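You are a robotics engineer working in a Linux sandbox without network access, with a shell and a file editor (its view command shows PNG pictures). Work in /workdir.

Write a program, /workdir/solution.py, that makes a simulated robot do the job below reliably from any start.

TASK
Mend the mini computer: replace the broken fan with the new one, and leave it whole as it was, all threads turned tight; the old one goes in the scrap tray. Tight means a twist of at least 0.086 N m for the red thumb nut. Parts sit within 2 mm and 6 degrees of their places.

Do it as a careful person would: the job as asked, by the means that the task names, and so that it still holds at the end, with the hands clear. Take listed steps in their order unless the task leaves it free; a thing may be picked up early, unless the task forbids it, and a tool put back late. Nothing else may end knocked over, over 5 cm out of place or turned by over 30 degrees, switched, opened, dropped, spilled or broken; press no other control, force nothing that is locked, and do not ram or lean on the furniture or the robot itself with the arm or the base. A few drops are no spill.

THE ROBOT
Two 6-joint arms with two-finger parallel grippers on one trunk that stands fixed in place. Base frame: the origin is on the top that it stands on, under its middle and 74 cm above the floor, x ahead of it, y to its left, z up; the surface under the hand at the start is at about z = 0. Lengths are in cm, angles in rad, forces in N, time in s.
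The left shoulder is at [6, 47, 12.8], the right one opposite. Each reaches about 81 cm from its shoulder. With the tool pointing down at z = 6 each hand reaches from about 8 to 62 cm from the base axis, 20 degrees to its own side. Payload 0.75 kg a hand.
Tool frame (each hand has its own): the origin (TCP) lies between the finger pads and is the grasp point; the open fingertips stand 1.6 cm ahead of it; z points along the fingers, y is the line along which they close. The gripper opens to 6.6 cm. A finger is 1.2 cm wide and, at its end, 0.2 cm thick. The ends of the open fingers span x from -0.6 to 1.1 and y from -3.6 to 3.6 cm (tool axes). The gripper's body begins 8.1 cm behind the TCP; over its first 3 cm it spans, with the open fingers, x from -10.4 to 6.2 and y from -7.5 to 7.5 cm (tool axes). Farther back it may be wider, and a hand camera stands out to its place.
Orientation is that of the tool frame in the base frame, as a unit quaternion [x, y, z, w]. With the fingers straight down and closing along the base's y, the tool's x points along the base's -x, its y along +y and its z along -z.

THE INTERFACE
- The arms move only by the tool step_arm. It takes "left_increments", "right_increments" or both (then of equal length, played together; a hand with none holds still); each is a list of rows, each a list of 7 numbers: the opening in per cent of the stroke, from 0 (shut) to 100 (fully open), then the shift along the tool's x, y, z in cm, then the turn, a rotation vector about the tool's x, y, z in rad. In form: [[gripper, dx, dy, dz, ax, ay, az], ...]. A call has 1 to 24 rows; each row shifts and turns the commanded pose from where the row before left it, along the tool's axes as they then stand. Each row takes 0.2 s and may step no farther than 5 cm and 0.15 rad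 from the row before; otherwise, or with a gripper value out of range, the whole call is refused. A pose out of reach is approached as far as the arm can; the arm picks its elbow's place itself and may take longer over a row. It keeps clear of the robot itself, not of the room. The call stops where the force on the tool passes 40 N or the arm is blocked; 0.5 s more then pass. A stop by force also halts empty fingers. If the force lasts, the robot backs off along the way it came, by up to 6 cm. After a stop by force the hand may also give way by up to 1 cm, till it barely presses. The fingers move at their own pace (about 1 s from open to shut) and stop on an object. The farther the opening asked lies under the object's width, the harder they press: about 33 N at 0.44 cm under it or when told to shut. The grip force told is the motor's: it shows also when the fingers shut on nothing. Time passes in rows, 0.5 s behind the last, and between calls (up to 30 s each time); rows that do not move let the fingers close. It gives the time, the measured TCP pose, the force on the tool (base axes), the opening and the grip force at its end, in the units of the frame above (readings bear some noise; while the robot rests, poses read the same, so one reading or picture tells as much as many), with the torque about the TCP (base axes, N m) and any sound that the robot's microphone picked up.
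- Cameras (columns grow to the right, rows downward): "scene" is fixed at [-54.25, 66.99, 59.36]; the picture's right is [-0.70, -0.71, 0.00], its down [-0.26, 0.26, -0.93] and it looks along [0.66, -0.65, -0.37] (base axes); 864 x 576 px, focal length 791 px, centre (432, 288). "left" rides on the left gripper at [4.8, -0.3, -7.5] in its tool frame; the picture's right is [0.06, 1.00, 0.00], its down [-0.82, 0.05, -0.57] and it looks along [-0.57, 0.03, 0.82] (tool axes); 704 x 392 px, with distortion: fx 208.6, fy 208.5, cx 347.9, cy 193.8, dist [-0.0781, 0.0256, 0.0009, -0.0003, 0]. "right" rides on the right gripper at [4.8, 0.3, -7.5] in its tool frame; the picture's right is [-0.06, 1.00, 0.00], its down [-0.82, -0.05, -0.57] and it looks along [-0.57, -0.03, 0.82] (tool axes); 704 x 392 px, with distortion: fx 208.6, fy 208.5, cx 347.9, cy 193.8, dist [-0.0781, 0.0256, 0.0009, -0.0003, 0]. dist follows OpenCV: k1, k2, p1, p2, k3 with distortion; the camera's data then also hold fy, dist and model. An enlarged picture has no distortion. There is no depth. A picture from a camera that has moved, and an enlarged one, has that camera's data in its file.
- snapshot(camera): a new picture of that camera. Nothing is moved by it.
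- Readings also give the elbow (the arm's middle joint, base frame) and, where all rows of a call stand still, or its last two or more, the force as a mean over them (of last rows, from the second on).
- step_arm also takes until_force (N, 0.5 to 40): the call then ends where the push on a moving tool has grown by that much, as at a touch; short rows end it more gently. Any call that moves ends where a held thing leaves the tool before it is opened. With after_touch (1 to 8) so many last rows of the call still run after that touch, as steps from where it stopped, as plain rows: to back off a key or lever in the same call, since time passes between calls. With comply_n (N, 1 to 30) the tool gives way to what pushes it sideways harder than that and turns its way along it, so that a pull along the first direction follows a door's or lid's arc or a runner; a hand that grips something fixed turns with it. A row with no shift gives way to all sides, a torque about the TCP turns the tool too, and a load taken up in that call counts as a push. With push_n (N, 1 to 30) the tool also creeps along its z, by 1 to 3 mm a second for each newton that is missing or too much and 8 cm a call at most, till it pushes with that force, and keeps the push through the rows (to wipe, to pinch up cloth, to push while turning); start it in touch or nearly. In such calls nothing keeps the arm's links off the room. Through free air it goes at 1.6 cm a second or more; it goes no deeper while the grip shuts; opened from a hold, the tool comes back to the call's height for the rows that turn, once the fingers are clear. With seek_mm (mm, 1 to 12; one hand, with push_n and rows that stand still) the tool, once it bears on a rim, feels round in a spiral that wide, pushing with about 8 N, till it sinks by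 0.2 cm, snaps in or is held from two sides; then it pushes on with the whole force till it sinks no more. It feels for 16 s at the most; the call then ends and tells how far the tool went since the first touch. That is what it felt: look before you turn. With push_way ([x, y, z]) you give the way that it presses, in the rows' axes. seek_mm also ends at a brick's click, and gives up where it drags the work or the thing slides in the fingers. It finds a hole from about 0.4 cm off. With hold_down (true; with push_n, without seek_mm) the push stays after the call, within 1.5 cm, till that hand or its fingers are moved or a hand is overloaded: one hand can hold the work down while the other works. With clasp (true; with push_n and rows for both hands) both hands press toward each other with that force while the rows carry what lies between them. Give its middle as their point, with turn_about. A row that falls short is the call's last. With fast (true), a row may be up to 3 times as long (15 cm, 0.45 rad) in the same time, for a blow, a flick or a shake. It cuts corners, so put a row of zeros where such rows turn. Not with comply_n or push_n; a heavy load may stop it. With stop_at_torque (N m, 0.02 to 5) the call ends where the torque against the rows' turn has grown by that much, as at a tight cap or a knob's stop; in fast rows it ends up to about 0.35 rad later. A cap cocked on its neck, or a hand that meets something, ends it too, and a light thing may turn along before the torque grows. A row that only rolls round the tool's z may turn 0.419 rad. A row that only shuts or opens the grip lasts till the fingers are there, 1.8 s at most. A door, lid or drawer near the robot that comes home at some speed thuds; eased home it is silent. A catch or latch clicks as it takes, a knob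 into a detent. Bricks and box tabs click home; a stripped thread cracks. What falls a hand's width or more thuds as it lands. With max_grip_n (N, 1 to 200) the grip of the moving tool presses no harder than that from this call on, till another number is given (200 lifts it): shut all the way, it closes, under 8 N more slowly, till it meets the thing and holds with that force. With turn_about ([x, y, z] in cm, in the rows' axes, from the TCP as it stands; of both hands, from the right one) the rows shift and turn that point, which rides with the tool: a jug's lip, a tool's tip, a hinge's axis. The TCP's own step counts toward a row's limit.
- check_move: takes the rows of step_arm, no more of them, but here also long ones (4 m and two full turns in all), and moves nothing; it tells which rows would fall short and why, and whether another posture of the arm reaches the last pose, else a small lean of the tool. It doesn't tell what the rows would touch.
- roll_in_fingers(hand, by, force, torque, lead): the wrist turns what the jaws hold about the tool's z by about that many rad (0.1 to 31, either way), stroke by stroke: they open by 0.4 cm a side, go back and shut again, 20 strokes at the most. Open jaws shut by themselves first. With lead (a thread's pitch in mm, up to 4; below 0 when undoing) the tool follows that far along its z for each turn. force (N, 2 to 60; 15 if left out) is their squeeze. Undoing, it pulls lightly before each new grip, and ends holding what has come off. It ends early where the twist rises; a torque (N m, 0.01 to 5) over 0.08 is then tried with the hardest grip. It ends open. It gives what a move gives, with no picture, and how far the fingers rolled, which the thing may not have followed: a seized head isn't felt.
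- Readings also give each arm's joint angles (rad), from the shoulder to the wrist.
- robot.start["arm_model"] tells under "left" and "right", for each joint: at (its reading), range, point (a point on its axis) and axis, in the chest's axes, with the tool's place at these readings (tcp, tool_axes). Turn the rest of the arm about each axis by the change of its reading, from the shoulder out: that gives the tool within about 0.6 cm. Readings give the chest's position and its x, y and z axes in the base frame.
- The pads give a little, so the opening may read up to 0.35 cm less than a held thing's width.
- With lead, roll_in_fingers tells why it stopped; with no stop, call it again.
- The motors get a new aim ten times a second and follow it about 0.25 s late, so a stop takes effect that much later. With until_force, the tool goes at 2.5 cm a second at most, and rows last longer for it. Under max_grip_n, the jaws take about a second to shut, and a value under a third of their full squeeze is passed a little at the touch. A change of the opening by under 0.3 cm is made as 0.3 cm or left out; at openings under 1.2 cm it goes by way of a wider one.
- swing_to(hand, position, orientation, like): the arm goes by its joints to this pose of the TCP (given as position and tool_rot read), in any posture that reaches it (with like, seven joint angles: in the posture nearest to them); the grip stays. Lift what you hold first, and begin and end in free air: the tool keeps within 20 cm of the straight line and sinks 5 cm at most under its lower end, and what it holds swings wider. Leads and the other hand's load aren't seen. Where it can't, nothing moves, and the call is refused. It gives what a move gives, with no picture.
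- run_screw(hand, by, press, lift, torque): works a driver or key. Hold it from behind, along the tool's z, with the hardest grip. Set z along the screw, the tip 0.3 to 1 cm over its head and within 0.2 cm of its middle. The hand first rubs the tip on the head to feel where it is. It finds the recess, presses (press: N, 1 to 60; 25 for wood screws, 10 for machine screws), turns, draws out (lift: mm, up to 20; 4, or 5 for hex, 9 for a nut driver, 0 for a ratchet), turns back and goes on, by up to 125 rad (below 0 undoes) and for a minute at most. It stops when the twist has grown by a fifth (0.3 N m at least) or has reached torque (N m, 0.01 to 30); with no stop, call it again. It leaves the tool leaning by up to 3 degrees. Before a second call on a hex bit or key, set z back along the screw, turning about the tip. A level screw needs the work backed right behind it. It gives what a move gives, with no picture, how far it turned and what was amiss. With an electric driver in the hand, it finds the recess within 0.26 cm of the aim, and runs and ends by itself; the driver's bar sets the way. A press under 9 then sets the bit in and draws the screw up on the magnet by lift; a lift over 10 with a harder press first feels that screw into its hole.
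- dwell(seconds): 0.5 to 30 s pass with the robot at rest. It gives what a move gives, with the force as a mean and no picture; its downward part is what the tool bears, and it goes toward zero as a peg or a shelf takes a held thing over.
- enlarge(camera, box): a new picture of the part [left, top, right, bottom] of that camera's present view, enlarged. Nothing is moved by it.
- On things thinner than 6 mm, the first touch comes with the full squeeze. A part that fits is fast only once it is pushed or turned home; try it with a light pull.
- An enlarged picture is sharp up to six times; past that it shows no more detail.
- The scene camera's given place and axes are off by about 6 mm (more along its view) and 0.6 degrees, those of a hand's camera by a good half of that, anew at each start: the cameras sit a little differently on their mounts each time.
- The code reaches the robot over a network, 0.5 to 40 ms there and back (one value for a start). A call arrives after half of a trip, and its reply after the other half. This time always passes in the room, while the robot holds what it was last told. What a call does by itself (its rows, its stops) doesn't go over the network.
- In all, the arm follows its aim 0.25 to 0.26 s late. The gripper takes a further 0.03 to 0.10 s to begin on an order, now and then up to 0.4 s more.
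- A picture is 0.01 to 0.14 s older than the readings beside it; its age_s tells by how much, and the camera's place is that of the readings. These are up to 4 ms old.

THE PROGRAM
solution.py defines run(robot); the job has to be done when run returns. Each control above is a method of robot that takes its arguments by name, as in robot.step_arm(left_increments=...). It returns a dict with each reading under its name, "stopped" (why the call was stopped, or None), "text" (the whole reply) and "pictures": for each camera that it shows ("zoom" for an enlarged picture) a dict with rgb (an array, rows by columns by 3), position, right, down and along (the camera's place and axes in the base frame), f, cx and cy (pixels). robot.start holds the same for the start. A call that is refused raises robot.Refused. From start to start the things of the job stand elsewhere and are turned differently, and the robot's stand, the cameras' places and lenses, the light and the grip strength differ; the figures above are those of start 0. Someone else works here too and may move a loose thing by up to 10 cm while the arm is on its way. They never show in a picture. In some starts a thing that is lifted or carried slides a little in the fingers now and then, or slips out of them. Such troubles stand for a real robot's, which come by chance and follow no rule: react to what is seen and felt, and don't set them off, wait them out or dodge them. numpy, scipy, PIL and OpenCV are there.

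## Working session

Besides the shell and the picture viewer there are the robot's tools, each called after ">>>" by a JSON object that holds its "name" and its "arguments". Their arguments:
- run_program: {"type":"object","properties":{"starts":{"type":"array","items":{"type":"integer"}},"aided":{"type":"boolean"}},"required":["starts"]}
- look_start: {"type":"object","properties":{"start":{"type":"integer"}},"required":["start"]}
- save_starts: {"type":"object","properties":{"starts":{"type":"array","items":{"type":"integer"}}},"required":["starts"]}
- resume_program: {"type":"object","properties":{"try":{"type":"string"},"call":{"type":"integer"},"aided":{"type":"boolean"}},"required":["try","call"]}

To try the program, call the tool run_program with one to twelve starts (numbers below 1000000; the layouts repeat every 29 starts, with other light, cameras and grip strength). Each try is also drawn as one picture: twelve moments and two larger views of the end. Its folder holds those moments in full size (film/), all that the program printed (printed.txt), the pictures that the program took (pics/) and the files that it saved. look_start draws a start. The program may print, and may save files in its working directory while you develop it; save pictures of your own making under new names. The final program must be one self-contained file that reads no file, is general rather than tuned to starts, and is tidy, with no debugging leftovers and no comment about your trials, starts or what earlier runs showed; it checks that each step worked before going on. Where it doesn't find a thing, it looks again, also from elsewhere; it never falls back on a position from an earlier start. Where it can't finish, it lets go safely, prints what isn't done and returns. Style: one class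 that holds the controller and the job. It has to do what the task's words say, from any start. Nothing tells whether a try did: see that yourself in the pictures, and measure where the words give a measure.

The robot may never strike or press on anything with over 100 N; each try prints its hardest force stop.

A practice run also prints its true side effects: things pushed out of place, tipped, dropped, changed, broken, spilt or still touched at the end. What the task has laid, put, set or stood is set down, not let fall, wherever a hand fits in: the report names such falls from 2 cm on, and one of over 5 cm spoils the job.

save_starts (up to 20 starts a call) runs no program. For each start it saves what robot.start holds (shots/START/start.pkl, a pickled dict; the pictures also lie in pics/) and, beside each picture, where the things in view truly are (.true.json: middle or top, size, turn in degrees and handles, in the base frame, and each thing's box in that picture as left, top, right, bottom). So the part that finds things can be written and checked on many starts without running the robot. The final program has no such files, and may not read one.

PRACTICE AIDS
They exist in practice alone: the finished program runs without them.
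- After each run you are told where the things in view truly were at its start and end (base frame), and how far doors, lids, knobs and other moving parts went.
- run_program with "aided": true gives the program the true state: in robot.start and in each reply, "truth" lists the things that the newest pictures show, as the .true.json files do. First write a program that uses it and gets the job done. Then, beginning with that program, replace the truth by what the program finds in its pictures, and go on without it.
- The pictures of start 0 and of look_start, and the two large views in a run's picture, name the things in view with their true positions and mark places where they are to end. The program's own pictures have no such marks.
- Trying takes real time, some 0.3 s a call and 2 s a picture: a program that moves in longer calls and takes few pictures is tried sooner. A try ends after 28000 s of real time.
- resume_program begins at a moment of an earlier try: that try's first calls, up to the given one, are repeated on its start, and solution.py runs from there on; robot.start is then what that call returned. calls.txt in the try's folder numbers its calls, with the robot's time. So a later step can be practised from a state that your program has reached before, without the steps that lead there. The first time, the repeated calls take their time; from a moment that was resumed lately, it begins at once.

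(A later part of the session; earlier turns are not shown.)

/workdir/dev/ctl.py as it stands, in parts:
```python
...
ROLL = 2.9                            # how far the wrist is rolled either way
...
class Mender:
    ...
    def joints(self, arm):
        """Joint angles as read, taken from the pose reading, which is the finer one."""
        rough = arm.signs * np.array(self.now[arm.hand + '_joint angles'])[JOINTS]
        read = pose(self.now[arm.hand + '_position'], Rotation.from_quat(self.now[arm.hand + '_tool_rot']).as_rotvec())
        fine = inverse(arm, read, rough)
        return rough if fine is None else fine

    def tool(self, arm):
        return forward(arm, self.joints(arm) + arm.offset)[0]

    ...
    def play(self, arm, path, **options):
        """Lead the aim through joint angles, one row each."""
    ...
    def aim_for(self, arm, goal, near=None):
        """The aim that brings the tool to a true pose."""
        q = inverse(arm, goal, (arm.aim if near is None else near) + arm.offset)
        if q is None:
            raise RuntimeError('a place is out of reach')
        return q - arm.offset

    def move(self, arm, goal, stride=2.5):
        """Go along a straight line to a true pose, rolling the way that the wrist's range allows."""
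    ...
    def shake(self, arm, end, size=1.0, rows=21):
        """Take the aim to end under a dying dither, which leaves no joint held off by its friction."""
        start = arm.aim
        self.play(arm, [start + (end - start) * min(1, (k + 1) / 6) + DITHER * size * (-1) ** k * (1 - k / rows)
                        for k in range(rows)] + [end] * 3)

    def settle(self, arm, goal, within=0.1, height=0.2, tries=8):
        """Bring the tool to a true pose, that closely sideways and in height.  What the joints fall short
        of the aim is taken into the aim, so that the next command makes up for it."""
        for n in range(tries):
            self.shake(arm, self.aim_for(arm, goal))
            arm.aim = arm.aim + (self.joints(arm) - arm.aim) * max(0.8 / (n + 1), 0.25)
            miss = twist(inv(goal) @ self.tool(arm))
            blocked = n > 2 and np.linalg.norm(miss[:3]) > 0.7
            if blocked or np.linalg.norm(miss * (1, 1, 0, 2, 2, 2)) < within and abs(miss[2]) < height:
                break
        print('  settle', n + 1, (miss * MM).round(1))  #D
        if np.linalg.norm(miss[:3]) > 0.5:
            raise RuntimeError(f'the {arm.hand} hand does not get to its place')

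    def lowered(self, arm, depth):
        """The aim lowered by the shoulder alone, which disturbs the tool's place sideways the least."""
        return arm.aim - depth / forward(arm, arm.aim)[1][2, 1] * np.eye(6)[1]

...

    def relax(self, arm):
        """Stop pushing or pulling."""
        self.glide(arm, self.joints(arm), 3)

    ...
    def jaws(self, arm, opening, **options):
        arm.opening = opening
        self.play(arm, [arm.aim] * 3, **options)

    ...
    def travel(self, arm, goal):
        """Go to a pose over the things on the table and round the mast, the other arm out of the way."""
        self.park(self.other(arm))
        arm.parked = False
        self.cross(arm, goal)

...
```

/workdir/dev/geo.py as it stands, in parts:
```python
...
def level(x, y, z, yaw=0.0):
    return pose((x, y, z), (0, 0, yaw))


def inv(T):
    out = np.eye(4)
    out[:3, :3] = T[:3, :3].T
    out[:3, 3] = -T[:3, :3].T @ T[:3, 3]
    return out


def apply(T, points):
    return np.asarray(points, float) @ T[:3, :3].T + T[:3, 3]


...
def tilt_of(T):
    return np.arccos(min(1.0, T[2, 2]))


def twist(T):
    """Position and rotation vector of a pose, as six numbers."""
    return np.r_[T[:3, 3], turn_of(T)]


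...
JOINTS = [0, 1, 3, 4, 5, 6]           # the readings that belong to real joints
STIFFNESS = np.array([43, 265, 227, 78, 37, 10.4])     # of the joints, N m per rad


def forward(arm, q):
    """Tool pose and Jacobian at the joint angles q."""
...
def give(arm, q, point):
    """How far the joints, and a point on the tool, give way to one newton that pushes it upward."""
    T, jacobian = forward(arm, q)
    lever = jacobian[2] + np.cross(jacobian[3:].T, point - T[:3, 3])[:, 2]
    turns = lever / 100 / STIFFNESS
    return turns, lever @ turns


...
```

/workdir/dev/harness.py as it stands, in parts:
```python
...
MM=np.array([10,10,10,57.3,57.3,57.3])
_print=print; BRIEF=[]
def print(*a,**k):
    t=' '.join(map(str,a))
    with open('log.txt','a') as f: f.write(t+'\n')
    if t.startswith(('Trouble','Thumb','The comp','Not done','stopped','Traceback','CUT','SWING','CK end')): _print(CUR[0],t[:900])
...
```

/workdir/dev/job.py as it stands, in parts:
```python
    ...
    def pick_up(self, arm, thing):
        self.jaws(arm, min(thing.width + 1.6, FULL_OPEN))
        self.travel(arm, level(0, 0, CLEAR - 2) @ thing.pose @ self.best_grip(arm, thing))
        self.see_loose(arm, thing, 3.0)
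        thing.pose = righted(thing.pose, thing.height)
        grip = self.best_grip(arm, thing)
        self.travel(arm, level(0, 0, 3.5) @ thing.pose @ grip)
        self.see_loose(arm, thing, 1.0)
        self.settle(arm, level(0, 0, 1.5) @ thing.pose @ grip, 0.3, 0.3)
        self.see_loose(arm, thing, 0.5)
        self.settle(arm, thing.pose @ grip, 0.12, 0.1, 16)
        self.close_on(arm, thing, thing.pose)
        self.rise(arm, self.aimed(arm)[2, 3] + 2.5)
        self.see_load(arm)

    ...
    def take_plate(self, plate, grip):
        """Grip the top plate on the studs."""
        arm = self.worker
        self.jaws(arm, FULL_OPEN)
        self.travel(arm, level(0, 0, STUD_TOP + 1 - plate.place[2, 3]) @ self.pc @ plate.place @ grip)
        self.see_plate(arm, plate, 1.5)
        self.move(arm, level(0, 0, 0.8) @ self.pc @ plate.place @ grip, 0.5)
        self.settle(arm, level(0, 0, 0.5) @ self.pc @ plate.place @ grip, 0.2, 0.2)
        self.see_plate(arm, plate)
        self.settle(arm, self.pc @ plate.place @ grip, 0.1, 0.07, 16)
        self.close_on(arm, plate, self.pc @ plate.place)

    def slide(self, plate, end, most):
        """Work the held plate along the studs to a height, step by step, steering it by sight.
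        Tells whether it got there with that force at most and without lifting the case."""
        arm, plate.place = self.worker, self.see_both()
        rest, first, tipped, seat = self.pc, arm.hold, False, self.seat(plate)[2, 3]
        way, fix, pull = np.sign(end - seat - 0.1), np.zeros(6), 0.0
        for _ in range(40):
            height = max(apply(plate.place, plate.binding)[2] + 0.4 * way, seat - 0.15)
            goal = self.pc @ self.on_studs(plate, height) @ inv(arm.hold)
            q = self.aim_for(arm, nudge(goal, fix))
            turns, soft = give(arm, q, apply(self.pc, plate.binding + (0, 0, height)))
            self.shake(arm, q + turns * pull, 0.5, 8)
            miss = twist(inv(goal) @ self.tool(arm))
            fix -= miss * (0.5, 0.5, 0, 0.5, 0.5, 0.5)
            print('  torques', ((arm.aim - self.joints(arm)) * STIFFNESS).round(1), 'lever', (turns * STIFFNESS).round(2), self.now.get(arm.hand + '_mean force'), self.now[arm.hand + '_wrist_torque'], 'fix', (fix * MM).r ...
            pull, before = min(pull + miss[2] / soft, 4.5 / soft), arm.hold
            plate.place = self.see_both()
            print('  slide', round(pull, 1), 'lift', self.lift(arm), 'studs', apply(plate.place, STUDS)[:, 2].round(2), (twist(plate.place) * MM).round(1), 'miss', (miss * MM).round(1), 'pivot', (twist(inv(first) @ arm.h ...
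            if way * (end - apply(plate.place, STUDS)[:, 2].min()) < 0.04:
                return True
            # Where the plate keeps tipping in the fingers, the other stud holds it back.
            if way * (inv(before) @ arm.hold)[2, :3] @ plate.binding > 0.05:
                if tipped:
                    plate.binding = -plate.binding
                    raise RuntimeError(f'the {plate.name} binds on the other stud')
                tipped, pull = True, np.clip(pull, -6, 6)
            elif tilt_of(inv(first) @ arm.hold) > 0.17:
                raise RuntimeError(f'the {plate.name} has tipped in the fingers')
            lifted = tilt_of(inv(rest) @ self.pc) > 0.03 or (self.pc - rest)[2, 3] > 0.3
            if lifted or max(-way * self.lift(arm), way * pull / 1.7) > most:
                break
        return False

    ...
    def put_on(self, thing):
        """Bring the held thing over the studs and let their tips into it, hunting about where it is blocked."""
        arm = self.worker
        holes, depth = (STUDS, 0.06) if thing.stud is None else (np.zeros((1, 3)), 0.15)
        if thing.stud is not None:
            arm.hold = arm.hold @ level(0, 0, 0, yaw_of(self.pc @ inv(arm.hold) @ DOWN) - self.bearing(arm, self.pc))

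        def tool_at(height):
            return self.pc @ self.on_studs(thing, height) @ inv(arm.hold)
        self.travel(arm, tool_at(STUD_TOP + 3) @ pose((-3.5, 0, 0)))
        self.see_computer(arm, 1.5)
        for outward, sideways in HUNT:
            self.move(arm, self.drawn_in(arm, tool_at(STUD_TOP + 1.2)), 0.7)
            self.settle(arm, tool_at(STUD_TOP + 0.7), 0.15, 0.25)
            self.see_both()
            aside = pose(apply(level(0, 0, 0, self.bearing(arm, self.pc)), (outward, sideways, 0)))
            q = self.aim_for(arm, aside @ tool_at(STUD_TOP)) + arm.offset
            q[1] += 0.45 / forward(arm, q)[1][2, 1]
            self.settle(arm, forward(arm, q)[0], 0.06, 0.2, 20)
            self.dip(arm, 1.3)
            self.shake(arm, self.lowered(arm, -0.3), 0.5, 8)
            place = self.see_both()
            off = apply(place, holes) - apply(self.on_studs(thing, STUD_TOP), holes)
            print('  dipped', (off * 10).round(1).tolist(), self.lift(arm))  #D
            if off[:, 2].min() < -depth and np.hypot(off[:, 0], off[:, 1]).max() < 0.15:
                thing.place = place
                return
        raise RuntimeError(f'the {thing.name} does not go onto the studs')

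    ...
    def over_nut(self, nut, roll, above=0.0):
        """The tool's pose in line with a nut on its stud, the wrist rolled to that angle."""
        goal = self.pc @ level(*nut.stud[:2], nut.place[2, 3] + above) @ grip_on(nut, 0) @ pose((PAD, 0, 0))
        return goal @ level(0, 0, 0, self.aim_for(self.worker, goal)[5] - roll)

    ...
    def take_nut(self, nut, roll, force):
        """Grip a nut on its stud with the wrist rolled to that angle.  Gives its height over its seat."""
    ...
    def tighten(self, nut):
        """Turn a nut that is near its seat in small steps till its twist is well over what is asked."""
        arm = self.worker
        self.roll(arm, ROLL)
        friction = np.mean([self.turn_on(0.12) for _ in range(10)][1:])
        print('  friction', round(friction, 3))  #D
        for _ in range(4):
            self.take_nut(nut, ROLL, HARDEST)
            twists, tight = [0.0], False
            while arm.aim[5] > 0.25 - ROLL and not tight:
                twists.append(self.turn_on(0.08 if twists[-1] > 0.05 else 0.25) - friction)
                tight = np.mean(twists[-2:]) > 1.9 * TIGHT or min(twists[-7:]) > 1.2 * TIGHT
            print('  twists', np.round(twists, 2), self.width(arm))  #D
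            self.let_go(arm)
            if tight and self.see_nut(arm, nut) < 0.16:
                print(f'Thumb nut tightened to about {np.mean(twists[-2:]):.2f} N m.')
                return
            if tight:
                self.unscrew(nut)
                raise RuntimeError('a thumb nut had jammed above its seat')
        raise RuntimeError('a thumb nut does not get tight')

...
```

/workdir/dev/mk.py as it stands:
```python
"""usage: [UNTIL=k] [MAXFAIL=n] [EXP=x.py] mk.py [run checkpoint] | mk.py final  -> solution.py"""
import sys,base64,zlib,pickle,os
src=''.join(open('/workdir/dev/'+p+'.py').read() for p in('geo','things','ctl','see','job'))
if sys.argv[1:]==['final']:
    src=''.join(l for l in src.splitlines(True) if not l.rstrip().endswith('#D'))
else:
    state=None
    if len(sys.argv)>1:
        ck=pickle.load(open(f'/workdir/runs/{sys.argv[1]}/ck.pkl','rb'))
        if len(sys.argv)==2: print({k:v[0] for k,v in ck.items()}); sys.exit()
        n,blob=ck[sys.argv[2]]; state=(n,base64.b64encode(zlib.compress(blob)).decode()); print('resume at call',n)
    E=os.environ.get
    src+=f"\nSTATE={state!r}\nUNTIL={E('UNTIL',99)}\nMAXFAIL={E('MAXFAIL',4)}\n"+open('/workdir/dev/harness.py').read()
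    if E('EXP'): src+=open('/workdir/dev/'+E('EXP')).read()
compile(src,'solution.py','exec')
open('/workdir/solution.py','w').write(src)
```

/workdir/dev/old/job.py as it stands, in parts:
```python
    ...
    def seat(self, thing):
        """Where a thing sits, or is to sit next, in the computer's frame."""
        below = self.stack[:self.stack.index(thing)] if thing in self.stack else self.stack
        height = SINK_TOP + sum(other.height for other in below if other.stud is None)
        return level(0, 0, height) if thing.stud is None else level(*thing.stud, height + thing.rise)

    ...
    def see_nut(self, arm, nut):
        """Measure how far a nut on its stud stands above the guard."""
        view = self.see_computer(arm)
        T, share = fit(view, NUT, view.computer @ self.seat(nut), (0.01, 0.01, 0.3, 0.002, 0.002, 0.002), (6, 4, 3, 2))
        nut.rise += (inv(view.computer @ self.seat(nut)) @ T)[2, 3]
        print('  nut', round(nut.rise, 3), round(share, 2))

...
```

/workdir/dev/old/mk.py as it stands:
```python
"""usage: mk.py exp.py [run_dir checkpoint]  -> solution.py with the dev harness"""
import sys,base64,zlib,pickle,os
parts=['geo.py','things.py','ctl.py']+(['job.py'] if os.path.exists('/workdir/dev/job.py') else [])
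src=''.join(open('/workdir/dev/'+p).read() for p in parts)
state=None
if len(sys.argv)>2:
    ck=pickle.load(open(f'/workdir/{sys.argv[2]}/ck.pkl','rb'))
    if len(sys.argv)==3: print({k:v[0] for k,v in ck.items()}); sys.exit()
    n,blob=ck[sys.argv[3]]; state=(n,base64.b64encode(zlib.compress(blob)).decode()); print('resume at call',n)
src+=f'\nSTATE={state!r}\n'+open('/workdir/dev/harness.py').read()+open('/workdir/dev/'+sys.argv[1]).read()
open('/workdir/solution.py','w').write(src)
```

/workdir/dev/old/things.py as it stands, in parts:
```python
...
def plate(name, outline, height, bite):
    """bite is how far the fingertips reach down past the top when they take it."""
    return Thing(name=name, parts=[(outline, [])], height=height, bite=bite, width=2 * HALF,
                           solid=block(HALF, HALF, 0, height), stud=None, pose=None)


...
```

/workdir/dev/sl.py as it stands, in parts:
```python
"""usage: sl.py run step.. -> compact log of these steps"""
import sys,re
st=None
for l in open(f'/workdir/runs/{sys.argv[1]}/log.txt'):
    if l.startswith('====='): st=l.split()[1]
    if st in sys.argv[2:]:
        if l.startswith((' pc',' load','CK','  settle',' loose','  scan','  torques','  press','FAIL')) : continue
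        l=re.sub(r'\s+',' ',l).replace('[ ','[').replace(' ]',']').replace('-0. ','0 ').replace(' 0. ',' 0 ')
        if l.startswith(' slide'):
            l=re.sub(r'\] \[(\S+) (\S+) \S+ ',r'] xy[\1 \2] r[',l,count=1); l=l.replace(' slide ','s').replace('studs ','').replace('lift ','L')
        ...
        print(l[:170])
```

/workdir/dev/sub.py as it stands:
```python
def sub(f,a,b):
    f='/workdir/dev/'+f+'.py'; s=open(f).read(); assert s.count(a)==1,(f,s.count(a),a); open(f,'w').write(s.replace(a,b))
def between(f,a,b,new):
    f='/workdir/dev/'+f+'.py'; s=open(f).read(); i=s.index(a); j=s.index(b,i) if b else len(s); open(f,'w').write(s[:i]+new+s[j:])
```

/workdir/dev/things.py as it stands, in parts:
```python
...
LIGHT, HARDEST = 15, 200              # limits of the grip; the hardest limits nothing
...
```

```bash
cd /workdir; ls runs | tail -30; python3 dev/sl.py 039_start45 5 | head -60; awk '/===== 5/,/===== 6/' runs/039_start45/log.txt | grep torques | cut -c1-200 | head -40
```

```text
033_start3
034_start19
034_start23
034_start4
036_start30
037_start30
037_start34
037_start35
037_start36
037_start39
037_start40
037_start41
037_start44
037_start45
037_start46
037_start53
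037_start56
038_start35
039_start30
039_start34
039_start35
039_start36
039_start39
039_start40
039_start41
039_start44
039_start45
039_start46
039_start53
039_start56
===== 5 scrap the broken fan 
 plan [3.6 -3.6 4.] spin 0.2 roll -0.5 gap 0.87 fixed 0.87 pull 22.9 3.14 2.1 
 plate 100 1.0 [-0.1 0.1 -0.2 0.2 -0.3 -0.] 
 plate 102 0.99 [-0.2 0 -0.2 0.1 -0.2 0.] 
 shut 4.92 32.8 [19.1 0.7 20.4] 
s4.4 L-4.44 [5.17 5.2] xy[-0.1 -0.1] r[0.1 -0.3 -0.2] mz 4. pv[0 0] c[0.1 0 0.] 
s8.9 L-5.91 [5.18 5.22] xy[-0.2 0.1] r[0.3 -0.3 0.1] mz 4. pv[0.1 -0.1] c[0.1 -0.1 0] 
s13.3 L-14.25 [5.18 5.23] xy[-0.1 0.1] r[0.2 -0.4 -0.1] mz 4.1 pv[0.1 -0.1] c[0.1 0.1 0] 
s17.7 L-15.06 [5.19 5.25] xy[-0.2 0.1] r[0.3 -0.6 0.2] mz 4. pv[0.2 -0.1] c[0.1 0 0.] 
s22.0 L-19.42 [5.19 5.26] xy[-0.1 0.1] r[0.5 -0.5 0.] mz 3.9 pv[0.2 -0.1] c[0.2 -0.1 0] 
s26.2 L-18.28 [5.21 5.28] xy[-0.1 0.1] r[0.5 -0.6 0.1] mz 3.8 pv[0 -0.1] c[0.2 0 0.] 
s29.8 L-22.05 [5.25 5.34] xy[0. -0.1] r[0.7 -0.7 -0.1] mz 3.3 pv[0 -0.1] c[0.4 -0.1 0.2] 
s31.4 L-22.85 [5.49 5.59] xy[0.1 0.1] r[0.7 -0.7 0.1] mz 1.5 pv[0.2 -0.2] c[0.4 0 0.1] 
s34.6 L-23.56 [5.62 5.71] xy[0.3 0.1] r[0.6 -0.8 -0.1] mz 2.9 pv[0.1 -0.3] c[0.4 0 0.1] 
s38.7 L-22.53 [5.66 5.77] xy[0.2 0.4] r[0.8 -0.7 0.2] mz 3.8 pv[0.1 -0.1] c[0.2 0 0.1] 
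s42.2 L-25.09 [5.73 5.88] xy[0.5 0.5] r[0.9 -1.2 0.1] mz 3.2 pv[0.1 -0.3] c[0.4 0 0.2] 
s45.6 L-24.75 [5.8 5.96] xy[0.5 0.5] r[1. -1.4 0.2] mz 3.2 pv[0.1 -0.3] c[0.5 -0.1 0.3] 
s48.4 L-26.17 [5.94 6.07] xy[0.5 0.6] r[1.2 -0.7 0.1] mz 2.6 pv[0.2 0.2] c[0.7 0 0.2] 
s48.2 L-28.22 [6.06 6.19] xy[0.5 0.6] r[1.1 -0.6 -0.] mz 3. pv[0.2 0.6] c[0.4 0 0.1] 
s48.0 L-27.86 [6.15 6.28] xy[0.5 0.7] r[1.3 -0.6 0.] mz 3.1 pv[0.2 0.8] c[0.4 0.1 0.2] 
s47.8 L-27.6 [6.25 6.38] xy[0.5 0.6] r[1.1 -0.8 0.2] mz 3.1 pv[0.2 1.1] c[0.3 0.1 0.2] 
s47.6 L-26.95 [6.28 6.45] xy[0.6 0.5] r[1.2 -1.2 0.2] mz 3.3 pv[0.2 1.2] c[0.7 0 0.3] 
s47.5 L-28.47 [6.32 6.5] xy[0.5 0.6] r[1.2 -1.5 0.3] mz 3.4 pv[0.1 1.2] c[0.9 0 0.5] 
s47.5 L-27.5 [6.52 6.64] xy[0.4 0.6] r[1.3 -0.3 0.3] mz 2.6 pv[0.2 2.1] c[0.3 0.1 0.2] 
s47.2 L-21.51 [6.64 6.76] xy[0.5 0.7] r[1.3 -0.5 0.1] mz 3. pv[0.3 2.7] c[0.3 0.1 0] 
s46.9 L-27.25 [6.68 6.84] xy[0.6 0.6] r[1.2 -1.1 0.2] mz 3.5 pv[0.2 2.7] c[0.4 0 0.2] 
s46.8 L-27.07 [6.7 6.88] xy[0.6 0.6] r[1.4 -1.2 0.3] mz 3.6 pv[0.3 2.8] c[0.5 0 0.2] 
s46.8 L-26.9 [6.73 6.95] xy[0.6 0.6] r[1.6 -1.5 0.2] mz 3.3 pv[0.4 2.8] c[0.8 0.1 0.4] 
s46.9 L-27.35 [6.94 7.1] xy[0.4 0.5] r[1.2 -1.1 0.3] mz 2. pv[0.2 3.1] c[0.6 0.2 0.2] 
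s46.7 L-27.67 [7.11 7.27] xy[0.6 0.5] r[1.2 -1.1 -0.] mz 2.3 pv[0.3 3.1] c[0.6 0.2 0.3] 
s46.6 L-26.93 [7.34 7.46] xy[0.5 0.6] r[1.2 -0.6 0.] mz 1.9 pv[0.2 3.6] c[0.5 0.2 0.2] 
s46.4 L-25.45 [7.44 7.58] xy[0.6 0.6] r[1.1 -0.8 -0.] mz 3.1 pv[0.3 3.8] c[0.4 0.1 0.1] 
s46.3 L-25.53 [7.53 7.67] xy[0.5 0.8] r[1.2 -0.9 0.1] mz 3.1 pv[0.3 4.] c[0.4 0.1 0.1] 
s46.2 L-24.75 [7.59 7.76] xy[0.6 0.6] r[1.1 -1.3 0.3] mz 3.5 pv[0.2 4.] c[0.3 0.1 0.2] 
s46.1 L-27.83 [7.7 7.84] xy[0.6 0.6] r[1.1 -0.9 0.] mz 3.1 pv[0.1 4.3] c[0.3 0.1 0.1] 
s46.0 L-24.41 [7.76 7.93] xy[0.5 0.7] r[1.3 -1.2 0.1] mz 3.3 pv[0.2 4.2] c[0.4 0.1 0.2] 
s46.0 L-26.35 [7.88 8.07] xy[0.8 0.5] r[1.3 -1.4 -0.1] mz 2.5 pv[0.2 4.2] c[0.6 0.1 0.3] 
s45.9 L-27.61 [7.98 8.17] xy[0.7 0.5] r[1.4 -1.4 0.] mz 3.1 pv[0.2 4.2] c[0.5 0.1 0.3] 
s45.9 L-25.2 [8.24 8.42] xy[0.6 0.4] r[1.3 -1.3 -0.] mz 1.3 pv[0.3 4.1] c[0.6 0.1 0.2] 
s4.4 L-1.64 [12.69 13.43] xy[5.9 8.3] r[6.9 -3.9 0.1] mz -40.6 pv[0.4 4.2] c[-0.2 0.1 -0.2] 
 down [0.3 -0.3 -0.7 0.1 0 0.] 4.15 
 shut 4.88 32.8 [3.5 0.2 20.4] 
 down [1.5 3.1 1.7 0.6 -0.3 0.1] 10.2 
  torques [-0.  -2.8  0.4  0.2 -0.   0. ] lever [ 0.   -0.4  -0.26  0.01  0.01  0.  ] [1.99, -2.99, -4.44] [0.01, -0.11, -0.02] fix [ 0.  -0.1  0.   0.2  0.2 -0.1]
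  torques [ 0.  -5.3  0.1 -0.  -0.1  0. ] lever [ 0.   -0.4  -0.26  0.01  0.01  0.  ] [1.28, -2.09, -5.91] [-0.05, -0.06, -0.03] fix [ 0.1 -0.   0.   0.4  0.3 -0.1]
  torques [ 0.  -6.9 -1.3  0.2 -0.   0. ] lever [ 0.   -0.4  -0.26  0.01  0.01  0.  ] [0.32, -1.51, -14.25] [-0.1, -0.25, -0.01] fix [ 0.2  0.   0.   0.5  0.3 -0.1]
  torques [ 0.1 -9.3 -1.6 -0.1 -0.2  0. ] lever [ 0.   -0.4  -0.26  0.01  0.01  0.  ] [1.15, -1.98, -15.06] [-0.06, -0.29, 0.02] fix [0.3 0.  0.  0.7 0.3 0. ]
  torques [  0.1 -10.7  -3.1   0.   -0.1   0. ] lever [ 0.   -0.4  -0.26  0.01  0.01  0.  ] [2.11, -3.15, -19.42] [-0.17, -0.3, -0.01] fix [ 0.4  0.   0.   0.8  0.4 -0. ]
  torques [  0.1 -11.9  -4.9   0.2   0.1   0. ] lever [ 0.   -0.4  -0.26  0.01  0.01  0.  ] [2.53, -3.48, -18.28] [-0.06, -0.32, -0.03] fix [0.5 0.  0.  0.7 0.3 0. ]
  torques [  0.1 -13.8  -5.3   0.2  -0.    0. ] lever [ 0.   -0.4  -0.26  0.01  0.01  0.  ] [1.49, -2.17, -22.05] [-0.23, -0.38, -0.05] fix [ 0.6  0.   0.   0.7  0.4 -0. ]
  torques [  0.1 -14.5  -5.7   0.2  -0.2   0. ] lever [ 0.   -0.4  -0.26  0.01  0.01  0.  ] [0.35, 0.96, -22.85] [-0.27, -0.28, -0.01] fix [0.7 0.  0.  0.7 0.4 0. ]
  torques [  0.  -16.7  -5.3   0.4  -0.3   0. ] lever [ 0.   -0.4  -0.26  0.01  0.01  0.  ] [1.18, -1.9, -23.56] [-0.25, -0.38, -0.02] fix [0.5 0.1 0.  0.8 0.5 0. ]
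  torques [  0.  -19.4  -5.1   0.5  -0.4   0. ] lever [ 0.   -0.4  -0.26  0.01  0.01  0.  ] [2.96, -4.08, -22.53] [-0.02, -0.24, -0.07] fix [0.3 0.4 0.  1.  0.6 0. ]
  torques [  0.  -21.5  -5.2   0.4  -0.7   0. ] lever [ 0.   -0.4  -0.27  0.01  0.01  0.  ] [1.53, -1.5, -25.09] [-0.22, -0.34, -0.1] fix [0.2 0.6 0.  1.1 0.7 0. ]
  torques [  0.1 -22.6  -6.5   0.2  -0.6   0. ] lever [ 0.   -0.4  -0.27  0.01  0.01  0.  ] [3.44, -4.74, -24.75] [0.02, -0.23, -0.15] fix [-0.1  0.7  0.   1.2  0.6  0.1]
  torques [  0.1 -23.7  -7.3   0.1  -0.5   0. ] lever [ 0.   -0.4  -0.27  0.01  0.01  0.  ] [3.72, -6.52, -26.17] [-0.09, -0.24, -0.08] fix [-0.1  1.1  0.   1.2  0.5  0.1]
  torques [ -0.  -25.5  -7.6   0.6  -0.5   0. ] lever [ 0.   -0.4  -0.27  0.01  0.01  0.  ] [3.83, -4.12, -28.22] [-0.21, -0.39, -0.11] fix [-0.5  1.3  0.   1.1  0.6  0.1]
  torques [ -0.1 -26.2  -6.8   1.1  -0.6   0. ] lever [ 0.   -0.4  -0.27  0.01  0.01  0.  ] [4.15, -4.92, -27.86] [-0.14, -0.41, -0.24] fix [-0.7  1.8  0.   1.1  0.8 -0.1]
  torques [ -0.1 -26.   -6.9   1.   -0.7  -0. ] lever [ 0.   -0.4  -0.27  0.01  0.    0.  ] [4.74, -7.23, -27.6] [-0.02, -0.24, -0.14] fix [-0.8  2.1  0.   1.   0.8  0. ]
  torques [ -0.1 -26.9  -5.8   1.   -0.8   0. ] lever [ 0.   -0.4  -0.27  0.01  0.    0.  ] [4.53, -7.24, -26.95] [0.1, -0.21, -0.29] fix [-1.2  2.5  0.   1.1  0.8 -0. ]
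  torques [ -0.1 -26.3  -6.5   0.9  -0.6   0. ] lever [ 0.   -0.4  -0.27  0.01  0.    0.  ] [4.76, -7.4, -28.47] [-0.09, -0.41, -0.22] fix [-1.5  2.7  0.   1.   0.7 -0. ]
  torques [  0.1 -25.4  -7.1   0.5  -0.5   0. ] lever [ 0.   -0.4  -0.27  0.01  0.    0.  ] [3.55, -4.89, -27.5] [-0.19, -0.31, -0.14] fix [-1.4  2.9  0.   0.9  0.6  0.1]
  torques [  0.  -26.5  -6.    0.8  -0.6   0.1] lever [ 0.   -0.4  -0.27  0.02  0.    0.  ] [6.86, -10.14, -21.51] [0.26, -0.08, -0.33] fix [-1.6  3.5  0.   0.9  0.5 -0. ]
  torques [ -0.1 -27.1  -5.4   1.3  -0.8   0. ] lever [ 0.   -0.41 -0.28  0.02  0.    0.  ] [5.7, -7.51, -27.25] [0.05, -0.3, -0.25] fix [-1.9  3.9  0.   0.9  0.6 -0. ]
  torques [ -0.  -26.3  -6.4   1.   -0.5   0. ] lever [ 0.   -0.41 -0.28  0.02  0.    0.  ] [6.59, -9.79, -27.07] [0.05, -0.33, -0.27] fix [-2.   4.   0.   0.8  0.5  0.1]
  torques [ -0.1 -25.4  -7.2   1.1  -0.3  -0. ] lever [ 0.   -0.41 -0.28  0.02  0.    0.  ] [5.6, -8.47, -26.9] [-0.04, -0.23, -0.08] fix [-2.2  4.1  0.   0.6  0.4  0.2]
  torques [  0.  -23.8  -8.3   0.7  -0.    0. ] lever [ 0.   -0.41 -0.28  0.02  0.    0.  ] [4.98, -7.04, -27.35] [-0.25, -0.41, -0.07] fix [-2.2  4.1  0.   0.4  0.2  0.3]
  torques [ -0.  -25.4  -6.5   1.   -0.4   0. ] lever [ 0.   -0.41 -0.28  0.02  0.    0.  ] [3.88, -4.41, -27.67] [-0.26, -0.35, -0.09] fix [-2.3  4.3  0.   0.4  0.2  0.3]
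  torques [  0.  -25.1  -6.5   0.9  -0.3   0. ] lever [ 0.   -0.41 -0.28  0.02  0.    0.  ] [5.21, -8.2, -26.93] [-0.26, -0.4, -0.02] fix [-2.4  4.7  0.   0.4  0.2  0.3]
  torques [  0.  -26.   -6.4   1.   -0.4   0. ] lever [ 0.   -0.41 -0.28  0.02  0.    0.  ] [6.41, -9.53, -25.45] [-0.1, -0.24, -0.09] fix [-2.5  4.9  0.   0.4  0.2  0.3]
  torques [ -0.  -26.1  -6.    1.1  -0.4   0. ] lever [ 0.   -0.41 -0.28  0.02  0.    0.  ] [6.14, -8.39, -25.53] [-0.29, -0.38, -0.11] fix [-2.6  5.2  0.   0.4  0.2  0.3]
  torques [ -0.  -26.4  -5.9   1.   -0.4   0. ] lever [ 0.   -0.41 -0.28  0.02 -0.    0.  ] [6.46, -9.38, -24.75] [0.01, -0.26, -0.02] fix [-2.7  5.6  0.   0.4  0.2  0.3]
  torques [  0.1 -26.   -6.1   0.7  -0.3   0. ] lever [ 0.   -0.41 -0.28  0.02 -0.    0.  ] [5.78, -7.13, -27.83] [-0.23, -0.43, -0.05] fix [-2.8  5.8  0.   0.4  0.1  0.4]
  torques [ -0.  -26.4  -5.7   1.1  -0.5  -0. ] lever [ 0.   -0.41 -0.28  0.02 -0.    0.  ] [6.24, -9.06, -24.41] [-0.02, -0.18, -0.05] fix [-2.9  5.9  0.   0.4  0.2  0.4]
  torques [  0.  -25.7  -5.8   0.9  -0.3   0. ] lever [ 0.   -0.41 -0.28  0.02 -0.    0.  ] [4.51, -7.09, -26.35] [-0.23, -0.38, -0.07] fix [-3.1  6.2  0.   0.3  0.1  0.4]
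  torques [  0.  -25.5  -6.7   0.8  -0.1   0. ] lever [ 0.   -0.41 -0.28  0.02 -0.    0.  ] [5.4, -8.38, -27.61] [-0.19, -0.39, -0.07] fix [-3.2  6.3  0.   0.2 -0.   0.3]
  torques [  0.  -24.5  -6.5   0.7  -0.2   0. ] lever [ 0.   -0.41 -0.28  0.02 -0.    0.  ] [5.32, -7.44, -25.2] [-0.15, -0.23, -0.06] fix [-3.3  6.2  0.   0.1 -0.1  0.3]
  torques [ 0.  -2.6 -1.3  0.2  0.   0. ] lever [ 0.   -0.41 -0.28  0.02  0.    0.  ] [0.54, -0.42, -1.64] [0.07, 0.0, -0.05] fix [-7.3  9.6  0.  -2.7 -1.7  0.2]
```

```bash
cd /workdir; for s in 30 34 35 36 39 40 41 44 45 46 53 56; do echo -n "$s: "; awk '/===== 6/,/===== 11/' runs/039_start$s/log.txt | grep -B3 dipped | grep settle | awk '{printf "%s ", $2}'; echo -n " | all: "; grep settle runs/039_start$s/log.txt | awk '{n++; s+=$2} END {printf "%d %.1f", n, s/n}'; echo -n " t="; grep 'CK end' runs/039_start$s/log.txt; done; python3 dev/sl.py 039_start40 10 | head -30; awk '/===== 10/,/===== 11/' runs/039_start40/log.txt | grep -E 'settle|dipped|Trouble' | head -30
```

```text
30: 2 1 1 2 5 8  | all: 55 2.1 t=CK end call 965 t 2049.0 real 1815
34: 10 5 1 3  | all: 54 3.3 t=CK end call 873 t 2103.4 real 1794
35: 1 1 8 11 3  | all: 55 3.3 t=CK end call 920 t 2189.7 real 1800
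36: 4 2 4 2 6 7  | all: 69 2.6 t=CK end call 938 t 2282.2 real 1887
39: 1 4 3 1 5  | all: 70 2.4 t=CK end call 1105 t 2436.7 real 2301
40: 5 5 13 5 3 3 20  | all: 76 3.8 t=CK end call 1034 t 2783.3 real 2187
41: 3 7 1 2 12 3  | all: 57 2.2 t=CK end call 845 t 1856.1 real 1666
44: 1 1 2 10 2  | all: 59 2.8 t=CK end call 922 t 2135.0 real 1862
45: 4 3 2 7 7  | all: 52 2.8 t=CK end call 907 t 2044.3 real 1753
46: 1 1 1 8 2  | all: 54 2.1 t=CK end call 897 t 1876.3 real 1652
53: 5 5 20 12 8 20 7 2  | all: 69 3.4 t=CK end call 942 t 2459.1 real 1969
56: 5 2 3 2 1  | all: 51 2.1 t=CK end call 896 t 1839.2 real 1719
===== 10 screw on the second nut 
 shut 1.46 33.3 [3.3 -0.3 19.7] 
Trouble: the left hand does not get to its place 
 down [1.3 3.3 1.1 0.8 -0.2 -0.1] 1.96 
 shut 1.48 33.2 [4.2 -0.3 20.] 
 dipped [[0.1, -0.4, -2.6]] -2.13 
 nut [0.043 -0.021 0.459] 0.93 
 shut 1.48 12.5 [0.1 -0.3 18.5] 
 nut [0.052 -0.007 0.377] 0.8 
 shut 1.48 12.3 [-0.4 0.7 20.2] 
 nut [0.043 -0.016 0.301] 0.84 
 shut 1.5 12.9 [-0.1 0.7 22.3] 
 nut [0.044 -0.022 0.245] 0.83 
 shut 1.48 12.4 [-0.6 0.2 20.8] 
 nut [0.049 -0.014 0.172] 0.84 
 shut 1.5 12.5 [0. 0.2 19.7] 
 nut [0.045 -0.01 0.117] 0.8 
 shut 1.5 12.5 [0.7 0.3 18.1] 
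 nut [0.044 -0.008 0.047] 0.8 
 shut 1.5 12.0 [0.1 0 19.] 
 friction 0.067 
 nut [0.048 -0.007 0.064] 0.88 
 shut 1.46 32.7 [0.9 0.1 14.9] 
 twists [0. 0.01 0.01 -0.03 -0.01 0 0.02 0 0.01 0.01 0.01 0.02 0.09 0.08 0.11 0.16 0.13 0.13 0.2] 1.46 
 nut [0.03 -0.017 -0.014] 0.96 
Thumb nut tightened to about 0.17 N m. 
  settle 3 [ 0.3  0.1 -0.7  0.1 -0.1 -0.1]
  settle 1 [ 0.4  0.3  0.1 -0.   0.1 -0.1]
  settle 7 [ 0.9 -0.3 -1.7  0.  -0.1 -0.1]
  settle 20 [-1.4  1.3 -5.5 -0.  -0.4  0.1]
Trouble: the left hand does not get to its place
FAIL at call 869 settle:633 < put_on:1290 < screw_on:1453 < attempt:1511
  settle 2 [-0.3 -0.9 -0.4 -0.  -0.3 -0.1]
  settle 1 [-2.5 -0.2 -2.  -0.1 -0.5  0.1]
  settle 1 [-0.5  0.2 -0.2 -0.1  0.  -0.1]
  settle 2 [0.2 1.2 0.8 0.1 0.1 0.2]
  settle 20 [-1.1 -0.   0.8 -0.   0.1  0.1]
  dipped [[0.1, -0.4, -2.6]] -2.13
  settle 2 [-0.1  0.5  1.1 -0.   0.2 -0.2]
  settle 1 [-0.1  0.3  1.3 -0.1 -0.1 -0.1]
  settle 1 [ 0.4 -0.8 -0.4 -0.   0.1  0.2]
  settle 8 [ 0.1 -0.7 -2.5 -0.   0.1 -0. ]
  settle 2 [ 0.6 -0.2 -1.   0.1 -0.  -0. ]
  settle 8 [-0.8 -0.1  4.9 -0.1 -0.4  0. ]
```

```bash
cd /workdir; cat > dev/z1.py <<'E'
def exp(m):
    arm=m.worker; nut=m.nuts[1]
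    m.jaws(arm,2.9)
    m.travel(arm,m.over_nut(nut,0,4.0))
    goal=m.over_nut(nut,0,3.5)
    for size,rows in ((1.0,21),(1.4,21),(1.8,21),(1.4,45),(1.0,21)):
        M=[]
        for rep in range(3):
            m.move(arm,level(0.4*(rep-1),0.3,0.7)@goal,0.5)
            for n in range(6):
                m.shake(arm,m.aim_for(arm,goal),size,rows)
                arm.aim=arm.aim+(m.joints(arm)-arm.aim)*max(0.8/(n+1),0.25)
                M.append(twist(inv(goal)@m.tool(arm))*MM)
        M=np.array(M); _print(size,rows,'rms',np.sqrt((M**2).mean(0)).round(2),'side',np.linalg.norm(M*(1,1,0,.35,.35,.35),axis=1).round(1),'z',M[:,2].round(1))
E
EXP=z1.py MAXFAIL=6 python3 dev/mk.py 039_start40 1
```

```text
resume at call 57
```

>>> {"name": "resume_program", "arguments": {"try": "039_start40", "call": 57}}

```text
start 40: the program ran to its end; ended at 761 s after 179 calls; force stops 0; side effects: none; picture: runs/040_start40/film.png
truly, at the start (base frame, cm): mini computer middle [30.9, 0.4, 4.4], turned -136.0 degrees; new fan middle [25.0, -28.2, 0.8], turned -42.0 degrees; dust filter middle [30.9, 0.4, 7.0], turned -136.0 degrees; finger guard middle [30.9, 0.4, 7.5], turned -136.0 degrees; red thumb nut middle [30.9, 3.3, 8.3], turned -136.0 degrees; red thumb nut middle [30.8, -2.4, 8.3], turned -136.0 degrees; broken fan middle [30.9, 0.4, 5.9], turned -136.0 degrees; scrap tray top [8.6, -16.6, 0.4], turned 25.0 degrees; leaflet middle [56.6, -11.3, 13.3], turned -96.0 degrees; scrap tray middle [8.6, -16.6, 1.4], turned 25.0 degrees
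truly, at the end (base frame, cm): mini computer middle [30.9, 0.4, 4.4], turned -136.0 degrees; new fan middle [25.0, -28.2, 0.8], turned -42.0 degrees; dust filter middle [30.9, 0.4, 7.0], turned -136.0 degrees; finger guard middle [30.9, 0.4, 7.5], turned -136.0 degrees; red thumb nut middle [30.9, 3.3, 8.3], turned -136.0 degrees; red thumb nut middle [30.8, -2.4, 8.3], turned -136.0 degrees; broken fan middle [30.9, 0.4, 5.9], turned -136.0 degrees; scrap tray top [8.6, -16.6, 0.4], turned 25.0 degrees; leaflet middle [56.6, -11.3, 13.3], turned -96.0 degrees; scrap tray middle [8.6, -16.6, 1.4], turned 25.0 degrees
1.0 21 rms [0.92 1.72 4.23 0.17 0.5  0.21] side [5.9 1.3 2.4 2.1 1.  1.  0.5 1.1 2.1 1.4 0.3 1.1 0.9 2.8 1.4 0.4 0.7 0.7] z [ 9.1 -5.  -2.5 -1.7  2.1  1.   4.9  1.1  0.  -3.2 -2.4 -0.1  3.9 -8.1 -5.5  6.1 -0.3 -3.4]
1.4 21 rms [1.01 1.13 3.9  0.09 0.42 0.14] side [0.7 0.6 0.9 1.8 1.4 1.2 2.7 1.7 2.7 0.8 0.7 1.8 0.6 0.7 1.4 0.3 2.2 1.9] z [ 2.4 -2.6  0.1 -2.8  7.8  3.5 -2.7  0.8  3.2  1.8  3.   0.8 -4.1  8.7  3.8  6.1 -0.8 -2.2]
1.8 21 rms [1.09 0.85 4.46 0.11 0.29 0.15] side [0.2 0.8 1.2 2.1 0.9 0.9 0.8 0.9 0.4 0.7 1.1 0.6 3.1 0.6 0.8 2.5 2.  1.4] z [ 1.6 -1.5 -2.  -6.  -3.9  3.8 -4.9  2.3  7.  -2.1 10.7  2.9 -3.1  6.5 -0.1 -0.5  4.7  2.3]
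1.4 45 rms [0.91 0.93 3.24 0.1  0.4  0.13] side [1.3 2.  2.4 0.9 0.8 0.6 2.2 1.3 0.5 0.4 0.4 1.1 0.4 1.4 1.5 0.9 0.9 1.7] z [-3.8  4.2 -5.4  3.6 -0.8  3.2  0.1 -4.3 -0.4 -1.7  3.9 -4.  -0.7 -4.8  2.3  0.  -4.   2.5]
1.0 21 rms [1.02 0.99 2.72 0.11 0.34 0.16] side [1.3 2.9 0.6 0.6 1.6 1.8 0.3 0.7 1.9 1.2 1.  0.9 0.9 2.2 1.6 1.2 1.6 0.8] z [-0.5 -1.5  0.2  5.   3.8  0.   0.9 -0.2  7.4 -2.2 -3.5  1.4 -0.9 -1.5 -1.1 -0.1 -2.4 -2.5]
0 CK end call 236 t 761.3 real 340
```

```bash
cd /workdir; grep -H settle runs/03[49]_start*/log.txt | awk '$3==8||$3>=16' | sed 's/runs.//;s/.log.txt://' | head -60; cat runs/03[49]_start*/log.txt | grep -c settle
```

```text
034_start4  settle 16 [ 0.6  0.7 -1.1 -0.2  0.1  0.1]
034_start4  settle 8 [ 0.8  0.6  2.3 -0.1 -0.2 -0. ]
039_start30  settle 8 [ 0.2 -0.5 -0.9  0.  -0.   0.1]
039_start34  settle 8 [ 0.3  0.1 -0.1  0.   0.2  0. ]
039_start34  settle 8 [ 0.6  1.  -0.2  0.1  0.2  0.1]
039_start35  settle 8 [ 0.2 -0.3  0.3 -0.1 -0.   0.1]
039_start35  settle 8 [-0.3  0.7  0.2 -0.2  0.   0. ]
039_start35  settle 8 [-0.1  0.6  0.2 -0.2 -0.1 -0.1]
039_start36  settle 8 [-0.8 -0.2 -0.5  0.1 -0.1  0.3]
039_start39  settle 8 [ 0.3 -0.3 -0.  -0.1  0.2 -0.2]
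039_start40  settle 8 [-0.1 -1.1  1.9 -0.  -0.1 -0.1]
039_start40  settle 8 [-0.1  1.3  1.4 -0.1 -0.3 -0. ]
039_start40  settle 8 [ 1.1 -0.  -1.8  0.1  0.4  0.1]
039_start40  settle 20 [-1.4  1.3 -5.5 -0.  -0.4  0.1]
039_start40FAIL at call 869 settle:633 < put_on:1290 < screw_on:1453 < attempt:1511
039_start40  settle 20 [-1.1 -0.   0.8 -0.   0.1  0.1]
039_start40  settle 8 [ 0.1 -0.7 -2.5 -0.   0.1 -0. ]
039_start40  settle 8 [-0.8 -0.1  4.9 -0.1 -0.4  0. ]
039_start44  settle 8 [ 0.6 -1.1 -0.5  0.1  0.1  0.1]
039_start44  settle 8 [ 0.2  0.6 -0.1 -0.   0.  -0.2]
039_start45  settle 8 [ 0.4 -0.6 -1.   0.2  0.2  0.1]
039_start46  settle 8 [-0.6  0.1 -0.6  0.  -0.   0. ]
039_start46  settle 8 [ 0.3  0.4  0.6  0.1  0.1 -0. ]
039_start53  settle 8 [-0.3 -0.9 -0.1  0.  -0.2 -0. ]
039_start53  settle 16 [-0.6 -0.3 -0.7  0.2 -0.1 -0.1]
039_start53  settle 20 [-0.6 -2.  -0.2 -0.  -0.   0. ]
039_start53  settle 8 [-0.6  0.  -0.2  0.1 -0.1 -0.1]
039_start53  settle 20 [ 0.8  0.4 -1.1 -0.  -0.1  0.1]
903
```

```bash
cd /workdir; cat > /tmp/ed1.py <<'E'
exec(open('/workdir/dev/sub.py').read())
between('ctl','    def settle(','    def lowered(','''    def settle(self, arm, goal, within=0.1, height=0.2):
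        """Bring the tool to a true pose, that closely sideways and in height, or nearly so after many tries.
        What the joints fall short of the aim is taken into the aim, so that the next command makes up for it."""
        gaps = []
        for n in range(40):
            self.shake(arm, self.aim_for(arm, goal))
            arm.aim = arm.aim + (self.joints(arm) - arm.aim) * max(0.8 / (n + 1), 0.25)
            miss = twist(inv(goal) @ self.tool(arm))
            if max(np.linalg.norm(miss * (1, 1, 0, 2, 2, 2)) / within, abs(miss[2]) / height) < 1 + n / 20:
                print('  settle', n + 1, (miss * MM).round(1))  #D
                return
            gaps.append(np.linalg.norm(miss[:3]))
            if n > 2 and min(gaps[-4:]) > 0.6:
                break
        print('  settle failed', n + 1, (miss * MM).round(1))  #D
        raise RuntimeError(f'the {arm.hand} hand does not get to its place')

''')
sub('job',"thing.pose @ grip, 0.12, 0.1, 16)","thing.pose @ grip, 0.12, 0.1)")
sub('job',"@ grip, 0.1, 0.07, 16)","@ grip, 0.1, 0.07)")
sub('job',"forward(arm, q)[0], 0.06, 0.2, 20)","forward(arm, q)[0], 0.06, 0.25)")
# pump
sub('geo','''# of the joints, N m per rad
''','''# of the joints, N m per rad
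SHOULDER_SPARE = 11.0                 # what the shoulder's motor gives beyond the arm's weight, N m
''')
sub('ctl','''    def relax(self, arm):''','''    def heave(self, arm, q, turns, pull):
        """Pull upward with that force from the aim q; turns is the joints' give.  What the shoulder cannot
        lift is jacked up with the elbow, stroke by stroke, while the shoulder's friction holds it."""
        short = max(pull - SHOULDER_SPARE / abs(turns[1] * STIFFNESS[1]), 0.0)
        end = q + turns * (pull - short + min(short, 8) * np.eye(6)[1])
        if short:
            stroke = np.clip(2 * short * turns, -0.03, 0.03) * np.eye(6)[2]
            self.play(arm, [end + side * stroke for side in (-1, -1, 1, 1) * 3])
        self.shake(arm, end, 0.5, 8)

    def relax(self, arm):''')
sub('job',"            self.shake(arm, q + turns * pull, 0.5, 8)\n","            self.heave(arm, q, turns, pull)\n")
sub('job',"rest, first, tipped, seat = self.pc, arm.hold, False, self.seat(plate)[2, 3]","rest, first, caught, seat = self.pc, arm.hold, -np.inf, self.seat(plate)[2, 3]")
between('job',"            # Where the plate keeps tipping","            elif tilt_of(inv(first)",'''            # Where the plate keeps tipping in the fingers at one place, the other stud holds it back.
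            if way * (inv(before) @ arm.hold)[2, :3] @ plate.binding > 0.05:
                reached = way * apply(plate.place, -plate.binding)[2]
                if reached < caught + 0.25:
                    plate.binding = -plate.binding
                    raise RuntimeError(f'the {plate.name} binds on the other stud')
                caught, pull = reached, np.clip(pull, -6, 6)
''')
sub('job',"            self.take_nut(nut, ROLL, HARDEST)\n            twists,","            rise = self.take_nut(nut, ROLL, HARDEST)\n            twists,")
sub('job',"if tight and self.see_nut(arm, nut) < 0.16:","if tight and min(self.see_nut(arm, nut), rise - 0.04) < 0.16:")
E
python3 /tmp/ed1.py; grep -n "pull, before" dev/job.py; MAXFAIL=6 UNTIL=6 python3 dev/mk.py 039_start45 5; python3 dev/mk.py 039_start34; python3 dev/mk.py 034_start4;  python3 dev/mk.py 034_start19
```

```text
206:            pull, before = min(pull + miss[2] / soft, 4.5 / soft), arm.hold
resume at call 306
{'0': 0, '1': 58, '2': 123, '3': 196, '4': 231, '5': 279, '6': 389, '7': 459, 'f1': 510, '8': 534, '9': 576, '10': 714, '11': 871, 'end': 873}
{'0': 0, '1': 58, '2': 114, '3': 175, '4': 212, 'f1': 265, '5': 345, 'f2': 411, '6': 514, '7': 606, 'f3': 653, '8': 705, '9': 751, '10': 908, '11': 1064, 'end': 1066}
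{'0': 0, '1': 59, 'f1': 109, '2': 139, '3': 201, '4': 242, '5': 314, 'f2': 374, '6': 500, '7': 579, '8': 641, '9': 684, '10': 835, '11': 1001, 'end': 1003}
```

```bash
cd /workdir; cat > /tmp/ed2.py <<'E'
exec(open('/workdir/dev/sub.py').read())
sub('job',"min(pull + miss[2] / soft, 4.5 / soft)","min(pull + miss[2] / soft, 45.0)")
sub('ctl',"min(short, 8) *","min(short, 5) *")
sub('ctl',"-0.03, 0.03) * np.eye(6)[2]","-0.025, 0.025) * np.eye(6)[2]")
E
python3 /tmp/ed2.py;  MAXFAIL=6 UNTIL=6 python3 dev/mk.py 039_start45 5
```

```text
resume at call 306
```

>>> {"name": "resume_program", "arguments": {"try": "039_start45", "call": 306}}

```text
start 45: the program ran to its end; ended at 1042 s after 116 calls; force stops 0; side effects: none; picture: runs/041_start45/film.png
truly, at the start (base frame, cm): mini computer middle [24.4, 8.1, 4.4], turned -122.0 degrees; new fan middle [19.5, -9.1, 0.8], turned -10.0 degrees; dust filter middle [24.4, 8.1, 7.0], turned -122.0 degrees; finger guard middle [24.4, 8.1, 7.5], turned -122.0 degrees; red thumb nut middle [23.8, 10.8, 8.3], turned -122.0 degrees; red thumb nut middle [25.0, 5.3, 8.3], turned -122.0 degrees; broken fan middle [24.4, 8.1, 5.9], turned -122.0 degrees; scrap tray top [36.6, -16.5, 0.4], turned 161.0 degrees; scrap tray middle [36.6, -16.5, 1.4], turned 161.0 degrees; leaflet middle [54.8, 18.4, 13.3], turned -91.0 degrees
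truly, at the end (base frame, cm): mini computer middle [24.4, 8.0, 4.4], turned -122.0 degrees; new fan middle [19.5, -9.1, 0.8], turned -10.0 degrees; dust filter middle [8.8, 24.7, 0.3], turned 90.0 degrees; finger guard middle [2.8, 15.6, 0.3], turned 120.0 degrees; red thumb nut middle [12.4, 16.5, 0.6], turned -177.0 degrees; red thumb nut middle [18.2, 24.6, 0.6], turned -151.0 degrees; broken fan middle [37.1, -16.4, 1.2], turned -19.0 degrees; scrap tray top [36.6, -16.5, 0.4], turned 161.0 degrees; scrap tray middle [36.6, -16.5, 1.4], turned 161.0 degrees; leaflet middle [54.8, 18.4, 13.3], turned -91.0 degrees
6 stopped
6 CK end call 422 t 1041.4 real 821
```

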